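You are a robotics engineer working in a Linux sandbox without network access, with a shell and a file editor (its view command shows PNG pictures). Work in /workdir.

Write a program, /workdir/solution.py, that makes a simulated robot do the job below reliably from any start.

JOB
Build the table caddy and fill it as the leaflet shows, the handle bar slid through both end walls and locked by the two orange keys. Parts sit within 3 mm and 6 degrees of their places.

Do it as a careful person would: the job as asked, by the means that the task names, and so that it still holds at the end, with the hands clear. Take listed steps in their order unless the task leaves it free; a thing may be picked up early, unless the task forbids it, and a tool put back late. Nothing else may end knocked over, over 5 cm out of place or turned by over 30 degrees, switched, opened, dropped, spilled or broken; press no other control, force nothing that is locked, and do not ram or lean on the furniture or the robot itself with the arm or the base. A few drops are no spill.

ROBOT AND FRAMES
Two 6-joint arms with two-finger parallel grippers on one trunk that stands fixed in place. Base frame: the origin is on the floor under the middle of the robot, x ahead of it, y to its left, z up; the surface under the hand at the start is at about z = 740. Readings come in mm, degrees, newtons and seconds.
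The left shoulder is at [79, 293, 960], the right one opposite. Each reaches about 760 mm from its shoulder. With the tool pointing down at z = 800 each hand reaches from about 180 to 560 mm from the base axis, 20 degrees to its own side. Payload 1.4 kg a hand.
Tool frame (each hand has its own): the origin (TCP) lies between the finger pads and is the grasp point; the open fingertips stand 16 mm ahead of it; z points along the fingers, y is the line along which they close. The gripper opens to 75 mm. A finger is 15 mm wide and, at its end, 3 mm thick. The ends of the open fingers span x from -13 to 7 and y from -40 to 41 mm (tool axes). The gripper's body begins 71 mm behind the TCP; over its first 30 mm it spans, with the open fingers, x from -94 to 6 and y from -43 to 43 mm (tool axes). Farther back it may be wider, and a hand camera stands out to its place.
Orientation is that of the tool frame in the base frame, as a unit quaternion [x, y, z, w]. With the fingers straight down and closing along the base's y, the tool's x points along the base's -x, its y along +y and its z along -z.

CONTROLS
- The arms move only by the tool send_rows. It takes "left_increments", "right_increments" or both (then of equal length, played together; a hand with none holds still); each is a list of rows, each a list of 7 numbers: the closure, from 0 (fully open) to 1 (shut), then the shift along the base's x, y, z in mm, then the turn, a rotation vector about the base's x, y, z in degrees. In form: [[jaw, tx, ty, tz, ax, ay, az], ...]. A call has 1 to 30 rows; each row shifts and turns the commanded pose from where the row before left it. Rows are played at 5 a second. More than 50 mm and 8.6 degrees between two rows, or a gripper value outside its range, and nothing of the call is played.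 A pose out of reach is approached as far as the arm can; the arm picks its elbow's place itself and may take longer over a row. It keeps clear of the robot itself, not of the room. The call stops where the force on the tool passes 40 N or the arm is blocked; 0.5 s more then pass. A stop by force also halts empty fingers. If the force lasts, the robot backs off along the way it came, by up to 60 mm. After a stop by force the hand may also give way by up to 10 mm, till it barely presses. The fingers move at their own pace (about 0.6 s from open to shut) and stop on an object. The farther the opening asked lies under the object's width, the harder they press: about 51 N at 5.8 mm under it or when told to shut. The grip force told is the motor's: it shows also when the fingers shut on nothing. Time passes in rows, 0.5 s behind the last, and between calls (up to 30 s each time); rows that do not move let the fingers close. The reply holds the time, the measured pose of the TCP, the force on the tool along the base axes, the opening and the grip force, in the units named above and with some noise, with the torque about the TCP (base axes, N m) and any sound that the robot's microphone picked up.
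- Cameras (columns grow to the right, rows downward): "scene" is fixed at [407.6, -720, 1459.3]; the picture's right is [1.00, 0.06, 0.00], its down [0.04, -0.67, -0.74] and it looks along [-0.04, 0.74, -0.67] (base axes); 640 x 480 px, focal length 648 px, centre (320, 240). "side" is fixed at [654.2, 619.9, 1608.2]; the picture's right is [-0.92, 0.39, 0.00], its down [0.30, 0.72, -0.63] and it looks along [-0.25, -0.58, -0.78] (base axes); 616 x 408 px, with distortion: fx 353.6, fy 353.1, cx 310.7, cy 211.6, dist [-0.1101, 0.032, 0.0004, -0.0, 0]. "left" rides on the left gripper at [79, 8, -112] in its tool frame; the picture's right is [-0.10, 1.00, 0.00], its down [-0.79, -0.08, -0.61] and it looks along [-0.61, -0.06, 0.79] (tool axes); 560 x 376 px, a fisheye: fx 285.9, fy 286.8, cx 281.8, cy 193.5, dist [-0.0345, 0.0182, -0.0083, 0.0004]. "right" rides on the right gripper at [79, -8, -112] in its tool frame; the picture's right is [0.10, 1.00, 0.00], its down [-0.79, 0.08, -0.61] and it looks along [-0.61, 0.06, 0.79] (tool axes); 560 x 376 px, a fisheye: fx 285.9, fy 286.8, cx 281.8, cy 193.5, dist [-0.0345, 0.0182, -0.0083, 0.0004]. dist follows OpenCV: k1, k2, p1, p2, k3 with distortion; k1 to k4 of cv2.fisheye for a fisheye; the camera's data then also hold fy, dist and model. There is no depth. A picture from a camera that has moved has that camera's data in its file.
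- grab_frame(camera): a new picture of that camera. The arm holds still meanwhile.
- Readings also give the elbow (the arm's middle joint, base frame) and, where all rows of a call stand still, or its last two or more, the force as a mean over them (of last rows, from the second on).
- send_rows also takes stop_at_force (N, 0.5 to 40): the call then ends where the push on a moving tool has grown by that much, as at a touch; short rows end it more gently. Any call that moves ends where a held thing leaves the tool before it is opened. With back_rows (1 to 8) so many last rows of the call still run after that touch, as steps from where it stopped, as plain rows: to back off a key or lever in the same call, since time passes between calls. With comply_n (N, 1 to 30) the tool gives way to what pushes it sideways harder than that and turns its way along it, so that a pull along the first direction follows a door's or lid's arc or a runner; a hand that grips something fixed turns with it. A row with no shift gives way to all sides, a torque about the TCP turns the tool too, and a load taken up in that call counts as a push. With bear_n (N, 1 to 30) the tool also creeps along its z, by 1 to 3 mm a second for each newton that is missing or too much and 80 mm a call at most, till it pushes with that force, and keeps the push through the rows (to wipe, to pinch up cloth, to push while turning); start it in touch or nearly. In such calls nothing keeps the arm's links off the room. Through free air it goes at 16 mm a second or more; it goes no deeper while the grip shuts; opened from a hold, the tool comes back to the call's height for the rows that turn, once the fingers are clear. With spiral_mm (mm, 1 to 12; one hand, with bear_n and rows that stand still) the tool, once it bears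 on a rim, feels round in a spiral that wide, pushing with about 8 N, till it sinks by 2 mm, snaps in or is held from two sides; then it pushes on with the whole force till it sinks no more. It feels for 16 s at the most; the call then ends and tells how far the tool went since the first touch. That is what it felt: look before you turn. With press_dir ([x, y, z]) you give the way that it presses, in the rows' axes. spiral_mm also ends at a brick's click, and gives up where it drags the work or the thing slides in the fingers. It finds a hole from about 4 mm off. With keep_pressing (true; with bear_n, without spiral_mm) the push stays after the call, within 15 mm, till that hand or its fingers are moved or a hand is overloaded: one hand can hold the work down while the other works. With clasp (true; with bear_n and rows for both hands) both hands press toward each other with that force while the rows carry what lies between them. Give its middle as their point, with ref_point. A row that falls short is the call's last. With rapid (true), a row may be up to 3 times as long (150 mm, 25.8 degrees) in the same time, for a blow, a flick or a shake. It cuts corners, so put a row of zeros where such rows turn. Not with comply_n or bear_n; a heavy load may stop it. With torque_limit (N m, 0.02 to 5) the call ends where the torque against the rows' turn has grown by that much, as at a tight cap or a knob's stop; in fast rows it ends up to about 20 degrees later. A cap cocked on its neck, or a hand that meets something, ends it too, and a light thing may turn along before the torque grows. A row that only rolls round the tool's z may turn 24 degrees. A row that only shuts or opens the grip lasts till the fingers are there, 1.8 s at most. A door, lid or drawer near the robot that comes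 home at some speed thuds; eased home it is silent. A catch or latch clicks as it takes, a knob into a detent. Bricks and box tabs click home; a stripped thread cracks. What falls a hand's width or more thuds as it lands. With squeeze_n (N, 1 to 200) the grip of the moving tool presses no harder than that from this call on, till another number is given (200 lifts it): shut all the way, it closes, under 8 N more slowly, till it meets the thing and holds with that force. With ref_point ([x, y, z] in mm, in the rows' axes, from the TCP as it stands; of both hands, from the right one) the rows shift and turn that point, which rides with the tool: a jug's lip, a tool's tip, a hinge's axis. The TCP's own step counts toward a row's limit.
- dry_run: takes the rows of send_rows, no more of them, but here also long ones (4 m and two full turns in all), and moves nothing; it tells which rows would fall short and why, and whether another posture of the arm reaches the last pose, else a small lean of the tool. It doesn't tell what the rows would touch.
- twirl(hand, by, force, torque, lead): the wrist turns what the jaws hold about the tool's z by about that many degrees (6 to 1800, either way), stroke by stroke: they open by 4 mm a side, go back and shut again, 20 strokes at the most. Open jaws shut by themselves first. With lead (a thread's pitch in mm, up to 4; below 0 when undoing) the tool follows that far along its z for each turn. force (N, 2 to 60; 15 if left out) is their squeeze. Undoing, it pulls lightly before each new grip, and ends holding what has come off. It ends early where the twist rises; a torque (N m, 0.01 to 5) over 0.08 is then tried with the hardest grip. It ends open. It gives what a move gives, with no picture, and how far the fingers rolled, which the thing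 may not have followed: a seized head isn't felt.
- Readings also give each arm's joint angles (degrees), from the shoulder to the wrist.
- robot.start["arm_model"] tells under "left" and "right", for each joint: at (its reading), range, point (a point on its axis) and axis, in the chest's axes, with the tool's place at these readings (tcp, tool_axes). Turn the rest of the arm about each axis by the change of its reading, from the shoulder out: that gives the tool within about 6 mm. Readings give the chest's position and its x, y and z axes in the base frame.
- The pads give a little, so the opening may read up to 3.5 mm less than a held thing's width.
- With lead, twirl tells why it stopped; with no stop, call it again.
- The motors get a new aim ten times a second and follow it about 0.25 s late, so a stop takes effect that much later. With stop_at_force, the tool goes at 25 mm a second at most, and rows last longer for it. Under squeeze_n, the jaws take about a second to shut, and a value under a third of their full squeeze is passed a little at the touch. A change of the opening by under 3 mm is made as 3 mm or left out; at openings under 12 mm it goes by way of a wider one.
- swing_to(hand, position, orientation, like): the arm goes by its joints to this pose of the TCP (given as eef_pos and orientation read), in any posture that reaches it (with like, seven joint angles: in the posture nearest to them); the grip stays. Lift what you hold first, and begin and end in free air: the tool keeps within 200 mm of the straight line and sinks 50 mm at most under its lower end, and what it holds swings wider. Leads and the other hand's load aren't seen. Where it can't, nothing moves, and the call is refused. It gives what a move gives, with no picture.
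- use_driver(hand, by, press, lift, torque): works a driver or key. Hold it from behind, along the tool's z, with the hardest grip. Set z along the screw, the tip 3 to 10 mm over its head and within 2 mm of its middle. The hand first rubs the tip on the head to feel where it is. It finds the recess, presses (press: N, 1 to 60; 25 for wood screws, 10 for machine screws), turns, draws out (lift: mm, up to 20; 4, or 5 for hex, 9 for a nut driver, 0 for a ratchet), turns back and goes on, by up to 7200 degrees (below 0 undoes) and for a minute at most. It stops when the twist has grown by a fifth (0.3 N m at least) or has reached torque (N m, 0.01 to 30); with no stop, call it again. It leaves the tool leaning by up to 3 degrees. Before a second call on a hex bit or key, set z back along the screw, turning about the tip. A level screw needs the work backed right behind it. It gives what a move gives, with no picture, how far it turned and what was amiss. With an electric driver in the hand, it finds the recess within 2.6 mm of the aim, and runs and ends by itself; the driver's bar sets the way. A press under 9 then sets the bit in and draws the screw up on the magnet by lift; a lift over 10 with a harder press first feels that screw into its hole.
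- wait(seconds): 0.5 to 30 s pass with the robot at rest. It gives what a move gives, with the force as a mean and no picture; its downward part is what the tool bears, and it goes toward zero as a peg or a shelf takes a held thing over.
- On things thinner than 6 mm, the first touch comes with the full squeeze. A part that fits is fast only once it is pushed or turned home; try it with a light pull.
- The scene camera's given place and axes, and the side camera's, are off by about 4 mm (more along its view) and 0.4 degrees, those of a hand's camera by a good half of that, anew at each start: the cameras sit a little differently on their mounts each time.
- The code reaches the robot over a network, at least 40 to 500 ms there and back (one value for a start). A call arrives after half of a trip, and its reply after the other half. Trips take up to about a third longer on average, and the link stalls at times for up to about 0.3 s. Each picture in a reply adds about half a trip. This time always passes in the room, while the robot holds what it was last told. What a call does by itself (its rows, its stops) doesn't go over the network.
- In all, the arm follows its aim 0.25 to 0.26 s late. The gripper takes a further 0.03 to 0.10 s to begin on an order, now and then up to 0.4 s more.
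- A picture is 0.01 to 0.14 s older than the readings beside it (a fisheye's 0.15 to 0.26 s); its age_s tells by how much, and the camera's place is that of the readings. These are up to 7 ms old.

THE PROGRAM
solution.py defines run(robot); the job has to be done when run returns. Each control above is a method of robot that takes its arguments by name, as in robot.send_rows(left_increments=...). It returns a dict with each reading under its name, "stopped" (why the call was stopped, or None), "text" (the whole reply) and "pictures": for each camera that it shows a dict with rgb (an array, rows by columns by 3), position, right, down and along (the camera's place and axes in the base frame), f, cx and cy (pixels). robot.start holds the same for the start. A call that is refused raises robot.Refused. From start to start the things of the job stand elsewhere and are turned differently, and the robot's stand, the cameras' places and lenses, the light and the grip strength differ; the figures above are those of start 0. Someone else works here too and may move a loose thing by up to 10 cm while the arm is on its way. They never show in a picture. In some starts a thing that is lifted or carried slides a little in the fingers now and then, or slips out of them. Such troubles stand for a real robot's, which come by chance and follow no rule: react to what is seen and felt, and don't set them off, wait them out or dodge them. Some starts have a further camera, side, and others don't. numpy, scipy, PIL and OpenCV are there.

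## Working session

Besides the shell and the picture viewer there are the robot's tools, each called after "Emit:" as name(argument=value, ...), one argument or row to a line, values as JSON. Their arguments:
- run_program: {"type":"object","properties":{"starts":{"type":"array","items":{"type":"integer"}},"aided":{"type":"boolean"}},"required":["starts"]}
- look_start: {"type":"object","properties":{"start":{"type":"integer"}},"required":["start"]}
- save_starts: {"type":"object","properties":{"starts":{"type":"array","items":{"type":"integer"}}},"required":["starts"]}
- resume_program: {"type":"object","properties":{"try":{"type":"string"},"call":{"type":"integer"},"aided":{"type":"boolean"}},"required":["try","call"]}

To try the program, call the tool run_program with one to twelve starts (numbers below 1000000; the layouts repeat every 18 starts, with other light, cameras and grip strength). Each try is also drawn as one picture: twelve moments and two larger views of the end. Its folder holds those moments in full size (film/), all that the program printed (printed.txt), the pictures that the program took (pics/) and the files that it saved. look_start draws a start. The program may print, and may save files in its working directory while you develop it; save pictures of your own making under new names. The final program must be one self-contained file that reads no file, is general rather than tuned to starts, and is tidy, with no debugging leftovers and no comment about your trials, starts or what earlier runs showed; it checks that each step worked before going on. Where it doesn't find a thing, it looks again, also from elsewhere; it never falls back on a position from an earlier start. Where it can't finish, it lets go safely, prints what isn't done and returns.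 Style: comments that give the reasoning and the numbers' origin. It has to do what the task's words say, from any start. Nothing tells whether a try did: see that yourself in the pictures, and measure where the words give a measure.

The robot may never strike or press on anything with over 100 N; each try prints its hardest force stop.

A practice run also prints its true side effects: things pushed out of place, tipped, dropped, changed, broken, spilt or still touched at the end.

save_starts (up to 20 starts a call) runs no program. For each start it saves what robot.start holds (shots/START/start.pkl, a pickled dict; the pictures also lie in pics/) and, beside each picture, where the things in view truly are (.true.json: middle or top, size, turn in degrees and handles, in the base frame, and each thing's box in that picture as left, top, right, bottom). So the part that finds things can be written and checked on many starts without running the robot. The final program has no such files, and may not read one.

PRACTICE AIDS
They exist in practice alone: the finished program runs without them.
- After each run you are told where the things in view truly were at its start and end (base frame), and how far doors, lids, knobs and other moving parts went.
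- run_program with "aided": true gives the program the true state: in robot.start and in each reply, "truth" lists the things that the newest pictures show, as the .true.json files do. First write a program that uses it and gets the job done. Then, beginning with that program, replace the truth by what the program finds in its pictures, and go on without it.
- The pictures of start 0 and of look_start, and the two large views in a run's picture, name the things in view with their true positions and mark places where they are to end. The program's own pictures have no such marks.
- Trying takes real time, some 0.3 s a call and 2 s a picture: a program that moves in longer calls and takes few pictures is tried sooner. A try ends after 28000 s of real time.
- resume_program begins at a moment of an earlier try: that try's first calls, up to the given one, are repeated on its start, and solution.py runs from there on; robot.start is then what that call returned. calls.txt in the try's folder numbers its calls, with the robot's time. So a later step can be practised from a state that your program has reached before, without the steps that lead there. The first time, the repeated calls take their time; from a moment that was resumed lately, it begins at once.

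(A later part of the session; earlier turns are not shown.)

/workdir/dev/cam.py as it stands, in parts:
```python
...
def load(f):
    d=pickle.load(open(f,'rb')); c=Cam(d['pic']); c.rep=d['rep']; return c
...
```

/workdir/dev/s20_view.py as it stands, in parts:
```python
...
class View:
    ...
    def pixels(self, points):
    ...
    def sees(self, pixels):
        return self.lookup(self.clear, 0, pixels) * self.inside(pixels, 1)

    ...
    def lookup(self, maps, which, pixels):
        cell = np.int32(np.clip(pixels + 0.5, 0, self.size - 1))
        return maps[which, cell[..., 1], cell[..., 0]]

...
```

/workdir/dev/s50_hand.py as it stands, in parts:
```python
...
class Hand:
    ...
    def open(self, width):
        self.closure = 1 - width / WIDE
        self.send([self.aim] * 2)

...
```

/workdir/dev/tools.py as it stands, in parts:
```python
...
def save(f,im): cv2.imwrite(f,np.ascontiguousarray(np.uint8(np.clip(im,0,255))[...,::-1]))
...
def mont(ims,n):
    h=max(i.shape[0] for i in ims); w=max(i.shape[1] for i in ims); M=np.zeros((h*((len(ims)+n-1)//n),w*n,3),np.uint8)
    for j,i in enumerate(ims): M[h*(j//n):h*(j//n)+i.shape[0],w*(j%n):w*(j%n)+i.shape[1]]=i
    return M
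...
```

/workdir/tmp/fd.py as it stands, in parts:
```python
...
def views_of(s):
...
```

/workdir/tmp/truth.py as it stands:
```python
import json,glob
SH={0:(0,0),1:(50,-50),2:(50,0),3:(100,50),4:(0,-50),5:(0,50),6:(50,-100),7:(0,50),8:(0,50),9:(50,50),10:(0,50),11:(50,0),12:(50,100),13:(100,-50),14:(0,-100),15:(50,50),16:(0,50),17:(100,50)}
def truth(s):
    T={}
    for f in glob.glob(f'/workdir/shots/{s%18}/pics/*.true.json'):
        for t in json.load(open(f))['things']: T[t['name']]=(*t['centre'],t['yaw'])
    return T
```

```bash
cd /workdir; export OMP_NUM_THREADS=1; cat > tmp/fd2.py <<'E'
from fd import *
D={}
for s in map(int,sys.argv[2:]):
    w,S,V=views_of(s); 
    for v in V+[S]: v.fitted=[]
    D[s]=(w,S,[V[i] for i in (0,1,2,3,6,7)]); w.robot=None
    for h in w.hands: h.robot=None
    pickle.dump(D.pop(s),open(f'/tmp/v{s}.pk','wb'))
E
cd tmp; cd ..; PYTHONPATH=tmp python tmp/fd2.py x 0 1 2 3 4 & PYTHONPATH=tmp python tmp/fd2.py x 5 6 7 8; wait; cat > tmp/fd3.py <<'E'
import sys; sys.path.insert(0,'dev')
from harness import *
ims=[]
for s in (1,6):
    w,S,V=pickle.load(open(f'/tmp/v{s}.pk','rb')); P=np.dstack([AREA,np.full(AREA.shape[:2],758)])
    ims.append(np.uint8(S.raw[::1,::1]*(0.5+.5*S.clear[0][...,None]))[120:])
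    m=[]
    for vs in ([S],V):
        t=sum(v.sees(v.pixels(P))*v.lookup(v.match,GREY,v.pixels(P)) for v in vs)/(sum(v.sees(v.pixels(P))*1. for v in vs)+.01); m.append(t)
    ims.append(np.uint8(255*np.dstack([np.vstack([x[20:200] for x in m])]*3)))
    ims.append(np.uint8(V[0].raw*(0.5+.5*V[0].clear[0][...,None]))[::-1,::-1])
TL.save('tmp/a.png',TL.mont(ims,3))
E
python tmp/fd3.py
```

```text
Traceback (most recent call last):
  File "/workdir/tmp/fd2.py", line 1, in <module>
    from fd import *
  File "/workdir/tmp/fd.py", line 2, in <module>
    from harness import *
  File "/workdir/dev/harness.py", line 4, in <module>
    from s85_build import *
  File "/workdir/dev/s85_build.py", line 1, in <module>
    from s80_hold import *
  File "/workdir/dev/s80_hold.py", line 1, in <module>
    from s70_shop import *
  File "/workdir/dev/s70_shop.py", line 1, in <module>
    from s60_plan import *
  File "/workdir/dev/s60_plan.py", line 1, in <module>
    from s50_hand import *
  File "/workdir/dev/s50_hand.py", line 1, in <module>
    from s40_belief import *
  File "/workdir/dev/s40_belief.py", line 1, in <module>
    from s30_chain import *
  File "/workdir/dev/s30_chain.py", line 1, in <module>
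    from s25_find import *
  File "/workdir/dev/s25_find.py", line 1, in <module>
    from s20_view import *
  File "/workdir/dev/s20_view.py", line 1, in <module>
    from s10_shapes import *
  File "/workdir/dev/s10_shapes.py", line 1, in <module>
    from s00_math import *
  File "/workdir/dev/s00_math.py", line 2, in <module>
    import cv2
ModuleNotFoundError: No module named 'cv2'
Traceback (most recent call last):
  File "/workdir/tmp/fd2.py", line 1, in <module>
    from fd import *
  File "/workdir/tmp/fd.py", line 2, in <module>
    from harness import *
  File "/workdir/dev/harness.py", line 4, in <module>
    from s85_build import *
  File "/workdir/dev/s85_build.py", line 1, in <module>
    from s80_hold import *
  File "/workdir/dev/s80_hold.py", line 1, in <module>
    from s70_shop import *
  File "/workdir/dev/s70_shop.py", line 1, in <module>
    from s60_plan import *
  File "/workdir/dev/s60_plan.py", line 1, in <module>
    from s50_hand import *
  File "/workdir/dev/s50_hand.py", line 1, in <module>
    from s40_belief import *
  File "/workdir/dev/s40_belief.py", line 1, in <module>
    from s30_chain import *
  File "/workdir/dev/s30_chain.py", line 1, in <module>
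    from s25_find import *
  File "/workdir/dev/s25_find.py", line 1, in <module>
    from s20_view import *
  File "/workdir/dev/s20_view.py", line 1, in <module>
    from s10_shapes import *
  File "/workdir/dev/s10_shapes.py", line 1, in <module>
    from s00_math import *
  File "/workdir/dev/s00_math.py", line 2, in <module>
    import cv2
ModuleNotFoundError: No module named 'cv2'
Traceback (most recent call last):
  File "/workdir/tmp/fd3.py", line 5, in <module>
    w,S,V=pickle.load(open(f'/tmp/v{s}.pk','rb')); P=np.dstack([AREA,np.full(AREA.shape[:2],758)])
                      ~~~~^^^^^^^^^^^^^^^^^^^^^^
FileNotFoundError: [Errno 2] No such file or directory: '/tmp/v1.pk'
```

View /workdir/tmp/a.png

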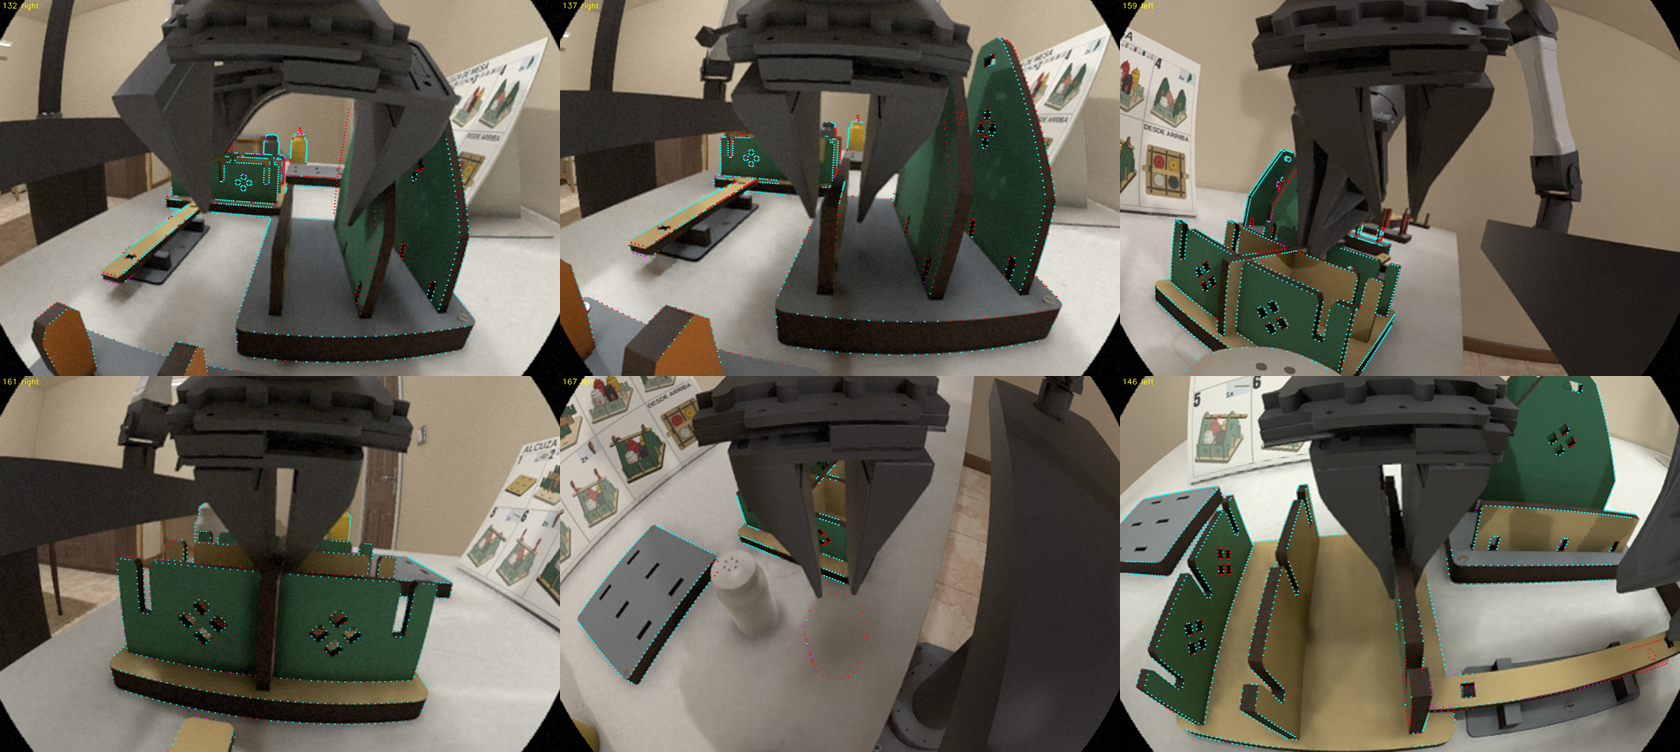

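```bash
cd /workdir; ls; wc -l dev/*.py; cat solution.py
```

```text
dev
pics
runs
shots
solution.py
start0
tmp
   39 dev/basic.py
   31 dev/cam.py
   65 dev/harness.py
   41 dev/kin.py
   92 dev/s00_math.py
  254 dev/s10_shapes.py
  219 dev/s20_view.py
   78 dev/s25_find.py
   91 dev/s30_chain.py
  209 dev/s40_belief.py
  131 dev/s50_hand.py
  172 dev/s60_plan.py
  146 dev/s70_shop.py
   77 dev/s80_hold.py
   56 dev/s85_build.py
   31 dev/tools.py
 1732 total
import sys; sys.path.insert(0,'/workdir/dev')
from harness import *
@main
def run(robot):
    w=Builder(robot); survey(w); checkpoint(w,'survey')
    for p,y in zip(w.walls,(-56,0,56)): w.fit_part(p,level(0,y,0),[8.5]); checkpoint(w,p.name)
    w.fit_part(w.cross,level(0,0,0,90),[48,26]); checkpoint(w,'cross')
    for p,xy in zip(w.bottles,((-28,-28),(28,-28),(-28,28),(28,28))): w.fit_part(p,level(*xy,0),[48]); checkpoint(w,p.name)
    for p,x in zip(w.ends,(56,-56)): w.fit_part(p,level(x,0,0,90),[48,26]); checkpoint(w,p.name)
```

```bash
cd /workdir; cat dev/s00_math.py dev/s10_shapes.py
```

```text
import numpy as np
import cv2
from scipy.spatial import ConvexHull
from scipy.spatial.transform import Rotation

# ---------------------------------------------------------------- poses (4 x 4, mm; angles in degrees)

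X, Y, Z = np.eye(3)
DOWN = np.diag([-1.0, 1.0, -1.0])   # the tool's axes with the fingers straight down


def turn(vector):
    """Rotation matrix of a rotation vector in radians."""
    angle = np.sqrt(vector[0] ** 2 + vector[1] ** 2 + vector[2] ** 2)
    if angle < 1e-12:
        return np.eye(3)
    x, y, z = vector[0] / angle, vector[1] / angle, vector[2] / angle
    k = np.array([[0, -z, y], [z, 0, -x], [-y, x, 0]])
    return np.eye(3) + np.sin(angle) * k + (1 - np.cos(angle)) * (k @ k)


def rot(axis, degrees):
    return turn(np.radians(degrees) * np.asarray(axis, float))


def rotvec(r):
    """Rotation vector (radians) of a rotation matrix."""
    v = np.array([r[2, 1] - r[1, 2], r[0, 2] - r[2, 0], r[1, 0] - r[0, 1]]) / 2
    sine, cosine = np.sqrt(v @ v), (r[0, 0] + r[1, 1] + r[2, 2] - 1) / 2
    if cosine < -0.99:
        return Rotation.from_matrix(r).as_rotvec()
    return v if sine < 1e-9 else v * np.arctan2(sine, cosine) / sine


def pose(place=(0, 0, 0), r=None):
    t = np.eye(4)
    t[:3, 3] = place
    if r is not None:
        t[:3, :3] = r
    return t


def level(x, y, z, yaw=0.0):
    return pose((x, y, z), rot(Z, yaw))


def inv(t):
    return pose(-t[:3, :3].T @ t[:3, 3], t[:3, :3].T)


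def put(t, points):
    return np.asarray(points, float) @ t[:3, :3].T + t[:3, 3]


def shifted(t, by):
    return pose(t[:3, 3] + by, t[:3, :3])


def yaw_of(t):
    return np.degrees(np.arctan2(t[1, 0], t[0, 0]))


def wrap(degrees, period=360.0):
    return (degrees + period / 2) % period - period / 2


def unit(v):
    return v / (np.linalg.norm(v, axis=-1, keepdims=True) + 1e-12)


def gap(a, b):
    """Shift (mm) and rotation vector (degrees) that lead from pose a to pose b."""
    return b[:3, 3] - a[:3, 3], np.degrees(rotvec(b[:3, :3] @ a[:3, :3].T))


def blend(a, b, share):
    shift, spin = gap(a, b)
    return pose(a[:3, 3] + share * shift, turn(np.radians(share * spin)) @ a[:3, :3])


def nudge(six):
    """The pose that shifts by six[:3] (mm) and turns by six[3:] (degrees)."""
    return pose(six[:3], turn(np.radians(six[3:])))


def twists(t):
    """Columns: how space moves (shift at the origin, turn) for each of nudge's six numbers at pose t."""
    r, g = t[:3, :3], np.zeros((6, 6))
    g[:3, :3] = r
    g[3:, 3:] = np.radians(r)
    g[:3, 3:] = np.cross(t[:3, 3], g[3:, 3:].T).T
    return g
from s00_math import *

# ---------------------------------------------------------------- the parts' shapes

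# Paints. CUT: the dark laser-cut edges; HIDDEN: the robot itself.
NOTHING, GREEN, WOOD, ORANGE, GREY, CUT, RED, YELLOW, BLACK, WHITE, HIDDEN = range(11)


class Shape:
    """What all shapes share: their convex hull, to keep clear of. Axes: the frame they are drawn in."""
    axes, marks = np.eye(4), None

    def wrap_up(self, corners):
        self.corners = np.array(corners, float)
        self.box = np.array([self.corners.min(0), self.corners.max(0)])
        self.faces = np.unique(ConvexHull(self.corners).equations.round(6), axis=0)
        self.slants = self.faces[np.abs(self.faces[:, :3]).max(1) < 0.999]

    def distance(self, points):
        """A close lower bound on each point's distance from the hull; negative inside."""
        beyond = np.maximum(self.box[0] - points, points - self.box[1])
        far = np.linalg.norm(np.maximum(beyond, 0), axis=1) + np.minimum(beyond.max(1), 0)
        return np.maximum(far, (points @ self.slants[:, :3].T + self.slants[:, 3]).max(1, initial=-np.inf))

    def crossings(self, eye, rays):
        """Which rays pass through the box, and where they enter and leave it along each axis."""
        ends = (self.box[:, None] - eye) / np.where(np.abs(rays) < 1e-9, 1e-9, rays)
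        enter, leave = ends.min(0), ends.max(0)
        near = np.flatnonzero((enter.max(1) < leave.min(1)) & (leave.min(1) > 0))
        return near, enter[near], leave[near]


class Plate(Shape):
    """An outline with holes, cut from a sheet that spans low..high along its normal."""

    def __init__(self, loops, low, high, paint, upright=False, bare_below=-1e9, step=3.0):
        self.low, self.high, self.paint, self.bare_below = low, high, paint, bare_below
        self.axes = pose(r=np.c_[X, Z, -Y] if upright else np.eye(3))
        self.loops = []
        for i, loop in enumerate(loops):   # material lies to the left of each side
            loop = np.array(loop, float)
            area = np.sum(loop[:, 0] * np.roll(loop[:, 1], -1) - loop[:, 1] * np.roll(loop[:, 0], -1))
            self.loops.append(loop if (area > 0) == (i == 0) else loop[::-1])
        self.start = np.vstack(self.loops)
        self.side = np.vstack([np.roll(loop, -1, 0) - loop for loop in self.loops])
        self.wrap_up([(*corner, height) for corner in self.loops[0] for height in (low, high)])
        self.mask = np.zeros(np.int32((self.box[1, 1::-1] - self.box[0, 1::-1]) * 8 + 2), np.uint8)
        cv2.fillPoly(self.mask, [np.int32(np.round((loop - self.box[0, :2]) * 128)) for loop in self.loops], 1, shift=4)
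        self.marks = self._edge_marks(step)

    def _edge_marks(self, step):
        """Points along all edges: place, direction, the two faces' normals, the first face's paint."""
        marks = []
        for index, (start, side) in enumerate(zip(self.start, self.side)):
            length = np.linalg.norm(side)
            if length < 4:
                continue
            count = max(2, int(length / step))
            along = np.r_[side / length, 0]
            for share in (1 + (length - 2) * (np.arange(count) + 0.5) / count) / length:
                a, b = start + share * side
                paint = WOOD if b < self.bare_below else self.paint
                for height, sign in ((self.low, -1), (self.high, 1)):
                    marks.append([a, b, height, *along, 0, 0, sign, along[1], -along[0], 0, paint, index])
        outward = unit(np.c_[self.side[:, 1], -self.side[:, 0]])[:len(self.loops[0])]
        for corner, after, before in zip(self.loops[0], outward, np.roll(outward, 1, 0)):
            if before[0] * after[1] - before[1] * after[0] > 0.05:
                for share in (0.35, 0.65):
                    height = self.low + share * (self.high - self.low)
                    marks.append([*corner, height, 0, 0, 1, *before, 0, *after, 0, CUT, -1])
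        return np.array(marks)

    def cast(self, eye, rays):
        """Distance and paint at which each ray (in the plate's axes) meets the plate."""
        far, paint = np.full(len(rays), np.inf), np.zeros(len(rays), int)
        near, enter, leave = self.crossings(eye, rays)
        if len(near) == 0:
            return far, paint
        d, enter, leave = rays[near, :2], enter[:, 2], leave[:, 2]
        spot = eye[:2] + enter[:, None] * d
        cell = np.int32(np.clip(np.round((spot - self.box[0, :2]) * 8), -1, np.array(self.mask.shape[::-1]) - 1))
        on_face = (self.mask[cell[:, 1], cell[:, 0]] > 0) & (cell.min(1) >= 0) & (enter > 0)
        far[near[on_face]] = enter[on_face]
        paint[near[on_face]] = np.where(spot[on_face, 1] < self.bare_below, WOOD, self.paint)
        near, d, enter, leave = near[~on_face], d[~on_face], enter[~on_face], leave[~on_face]
        offset = self.start - eye[:2]
        det = np.outer(d[:, 0], self.side[:, 1]) - np.outer(d[:, 1], self.side[:, 0])
        det[det == 0] = 1e-12
        t = (offset[:, 0] * self.side[:, 1] - offset[:, 1] * self.side[:, 0]) / det
        share = (np.outer(d[:, 1], offset[:, 0]) - np.outer(d[:, 0], offset[:, 1])) / det
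        hit = (share >= 0) & (share <= 1) & (t > np.maximum(enter, 0)[:, None]) & (t < leave[:, None])
        far[near] = np.where(hit, t, np.inf).min(1, initial=np.inf)
        paint[near] = np.where(np.isfinite(far[near]), CUT, NOTHING)
        return far, paint


class Lump(Shape):
    """A convex solid."""

    def __init__(self, corners, paint=HIDDEN):
        self.paint = paint
        self.wrap_up(corners)

    def cast(self, eye, rays):
        far = np.full(len(rays), np.inf)
        near = self.crossings(eye, rays)[0]
        slope = rays[near] @ self.faces[:, :3].T
        t = -(self.faces[:, :3] @ eye + self.faces[:, 3]) / np.where(slope == 0, 1e-12, slope)
        enter, leave = np.where(slope < 0, t, -np.inf).max(1), np.where(slope < 0, np.inf, t).min(1)
        far[near] = np.where((enter < leave) & (enter > 0), enter, np.inf)
        return far, np.where(np.isfinite(far), self.paint, NOTHING)

    def outline_marks(self, step=3.0):
        """Points along all edges, in Plate's form; they show where one of the edge's two faces is turned away."""
        hull, marks = ConvexHull(self.corners), []
        for i, others in enumerate(hull.neighbors):
            for j in others[others > i]:
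                if hull.equations[i, :3] @ hull.equations[j, :3] < 0.9999:
                    a, b = self.corners[np.intersect1d(hull.simplices[i], hull.simplices[j])]
                    count = max(1, round(np.linalg.norm(b - a) / step))
                    marks += [[*(a + (b - a) * (k + 0.5) / count), *unit(b - a), *hull.equations[i, :3], *hull.equations[j, :3],
                               self.paint, -1] for k in range(count)]
        return np.array(marks)


class Bottle(Shape):
    """A stack of convex round pieces, each given by (radius, height) pairs. The second is the cap."""

    def __init__(self, profiles, paint):
        self.profiles, self.paint = profiles, paint
        ring = np.radians(np.arange(0, 360, 15))
        self.pieces = [Lump([(r * np.cos(a), r * np.sin(a), z) for r, z in profile for a in ring], paint) for profile in profiles]
        self.marks = np.vstack([piece.outline_marks(4.0) for piece in self.pieces])
        self.wrap_up(np.vstack([piece.corners for piece in self.pieces]))

    def cast(self, eye, rays):
        far = np.min([piece.cast(eye, rays)[0] for piece in self.pieces], 0)
        return far, np.where(np.isfinite(far), self.paint, NOTHING)

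    def distance(self, points):
        radius, height = np.hypot(points[:, 0], points[:, 1]), points[:, 2]
        beyond = np.array([[radius - max(r for r, _ in profile), np.maximum(profile[0][1] - height, height - profile[-1][1])]
                           for profile in self.profiles])
        return (np.linalg.norm(np.maximum(beyond, 0), axis=1) + np.minimum(beyond.max(1), 0)).min(0)


class Balls(Shape):
    """An arm, as far as it hides things."""

    def __init__(self, centres, radii):
        self.centres, self.radii = centres, radii

    def cast(self, eye, rays):
        along = rays @ (self.centres - eye).T
        inside = self.radii ** 2 - np.sum((self.centres - eye) ** 2, 1) + along ** 2
        enter = along - np.sqrt(np.maximum(inside, 0))
        far = np.where((inside > 0) & (enter > 0), enter, np.inf).min(1)
        return far, np.where(np.isfinite(far), HIDDEN, NOTHING)


def oblong(x, y, width, height):
    return [(x + i * width / 2, y + j * height / 2) for i, j in ((-1, -1), (1, -1), (1, 1), (-1, 1))]


def rounded(width, height, radius):
    arcs = [(np.array(corner), np.radians(180 + 90 * i + np.array([0, 22.5, 45, 67.5, 90])))
            for i, corner in enumerate(oblong(0, 0, width - 2 * radius, height - 2 * radius))]
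    return np.vstack([corner + radius * np.c_[np.cos(a), np.sin(a)] for corner, a in arcs])


def notches(mouth, root):
    """The three chamfered notches along an edge, from -x to +x."""
    half, lead = SLOT / 2, np.sign(root - mouth) * 2.5
    shape = [(-half - 1.5, mouth), (-half, mouth + lead), (-half, root), (half, root), (half, mouth + lead), (half + 1.5, mouth)]
    return [(x + dx, z) for x in (-PITCH, 0, PITCH) for dx, z in shape]


def diamonds(x, z, spread, size):
    return [[(x + i * spread + k * size, z + j * spread + m * size) for k, m in ((1, 0), (0, 1), (-1, 0), (0, -1))]
            for i, j in ((1, 0), (0, 1), (-1, 0), (0, -1))]


def mirrored(half):
    return half + [(-x, z) for x, z in half[::-1]]


# Sizes in mm, measured from close pictures of the parts. Walls have x along them, z up and their
# origin in the middle of the edge that stands on the base.
PITCH, SLOT = 56.0, 6.4       # between the walls; width of a notch for the 6 mm sheet
BAR_Z, KEY_X = 125.3, 62.8    # the bar's slot over the base; the keys' holes from the bar's middle
TABS = [(x + dx, z) for x in (-28, 28) for dx, z in ((-10, 0), (-10, -7), (-9, -9), (9, -9), (10, -7), (10, 0))]
TABBED = [(-70, 0)] + TABS + [(70, 0), (70, 48)] + notches(48, 23.7)[::-1] + [(-70, 48)]
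SIDE_WALL = Plate([TABBED] + diamonds(-28, 24, 7, 4.3) + diamonds(28, 24, 7, 4.3), -3, 3, GREEN, True, -0.01)
DIVIDER = Plate([TABBED], -3, 3, WOOD, True)
CROSS = Plate([[(-70, 0)] + notches(0, 24.3) + [(70, 0), (70, 48), (-70, 48)]], -3, 3, WOOD, True)
END_WALL = Plate([notches(0, 24.3) + mirrored([(70, 0), (70, 56), (20, 133), (12, 138)]), oblong(0, BAR_Z, 16.6, 6.6)]
                 + diamonds(0, 82, 8.5, 5.3), -3, 3, GREEN, True)
BAR = Plate([mirrored([(86, -8), (89, -7), (89, 7), (86, 8)]), oblong(-KEY_X, 0, 6.6, 7.6), oblong(KEY_X, 0, 6.6, 7.6)],
            -3, 3, WOOD)
KEY = Plate([mirrored([(2.5, -17), (3.5, -15), (3.5, 0), (7, 0), (10, 12), (10, 26), (6, 30)])], -3, 3, ORANGE, True, -0.01, 2)
BASE = Plate([rounded(150, 150, 8)] + [oblong(x, y, 20.4, 6.3) for x in (-28, 28) for y in (-PITCH, 0, PITCH)], -12, 0, WOOD)
LEFT_RACK = Plate([rounded(160, 125, 6)], -18, 0, GREY, step=5)
RIGHT_RACK = Plate([rounded(170, 125, 6)], -18, 0, GREY, step=5)
KEY_BLOCK = Plate([rounded(50, 90, 6)], -24, 0, GREY)
CRADLE = Lump([(x, y, z) for x in (-54, 54) for y in (-19, 19) for z in (-18, -6)])   # under the bar
SHAKER = [[(19, 0), (21, 2.5), (21, 60), (16, 66)], [(17, 66), (17, 75.5), (12, 79.5), (5, 81)]]
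SQUEEZER = [[(19, 0), (21, 2.5), (21, 68), (14, 76)], [(15, 76), (15, 84.5), (4, 86)], [(4, 86), (1.5, 102)]]

# The gripper in tool axes. Each finger is a wedge with a gusset toward -x; y counts from its pad.
FINGER = np.array([(8, -1, 17), (8, 4, 17), (-14, -1, 17), (-14, 4, 17), (8, 0, -71), (8, 25, -60), (8, 25, -71),
                   (-92, 0, -71), (-92, 0, -62), (-92, 9, -71)], float)
FINGERS = [Lump(FINGER * (1, side, 1)) for side in (1, -1)]
PALM = Lump([(x, y, z) for x in (-94, 8) for y in (-44, 44) for z in (-64, -105)])
WRIST = Lump([(x, y, z) for x in (-78, -10) for y in (-34, 34) for z in (-105, -210)])
TIP = np.array([(5.5, 0, 15.5), (-5, 0, 15.5), (5.5, 3.1, 15.5), (-5, 3.1, 15.5), (-18.9, 0, 0), (-28, 0, -14), (7, 0, -14), (7, 7.1, -14)])


def fingertip(side):
    """The exact end of a finger. Its own camera sees it, which tells how that camera sits."""
    tip = Lump(TIP * (1, side, 1), BLACK)
    tip.marks = tip.outline_marks(1.5)
    tip.marks = tip.marks[tip.marks[:, 2] > -12]
    return tip


def hand_bodies(tool, opening):
    return [(PALM, tool), (WRIST, tool)] + [(finger, tool @ pose((0, side * opening / 2, 0))) for finger, side in zip(FINGERS, (1, -1))]


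# The same as balls (x, y, z, radius), to plan moves with.
FINGER_BALLS = np.array([(3.5, 1.5, 13.5, 2), (-3.5, 1.5, 13.5, 2), (3.5, 2, 6, 3), (-3.5, 2, 6, 3), (-10, 2, 6, 2.5), (3, 3, -3, 4),
                         (-7, 3, -3, 4), (-17, 2, -3, 3), (2, 4, -15, 6), (-11, 3, -15, 5), (-25, 2, -15, 4), (0, 7, -30, 9),
                         (-17, 4, -30, 6), (-34, 2, -30, 5), (-2, 12, -50, 13), (-28, 4, -48, 8), (-52, 3, -48, 6), (-68, 4, -60, 8),
                         (-86, 4, -65, 8)])
BODY_BALLS = np.array([(x, y, -84, 18) for x in (-82, -57, -32, -6) for y in (-32, 0, 32)]
                      + [(-44, 0, -120, 37), (88, 0, -120, 22), (55, 0, -126, 13), (20, 0, -132, 13)], float)


def hand_balls(opening):
    finger = FINGER_BALLS + (0, opening / 2, 0, 0)
    return np.vstack([finger, finger * (1, -1, 1, 1), BODY_BALLS])


def skin(shape, step=16.0):
    """Small balls all over a carried part."""
    if isinstance(shape, Bottle):
        return np.array([(x, y, z, 10) for x, y in oblong(0, 0, 16, 16) for z in (9, 28, 47, 64)])
    loop = shape.loops[0][ConvexHull(shape.loops[0]).vertices]
    rim = np.vstack([np.linspace(a, b, int(np.ceil(np.linalg.norm(b - a) / step)), endpoint=False)
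                     for a, b in zip(loop, np.roll(loop, -1, 0))])
    rim = np.vstack([rim, (rim[::2] + rim.mean(0)) / 2])
    half = (shape.high - shape.low) / 2
    rim = rim - half * unit(rim - rim.mean(0))
    return np.c_[put(shape.axes, np.c_[rim, np.full(len(rim), shape.low + half)]), np.full(len(rim), half)]
```

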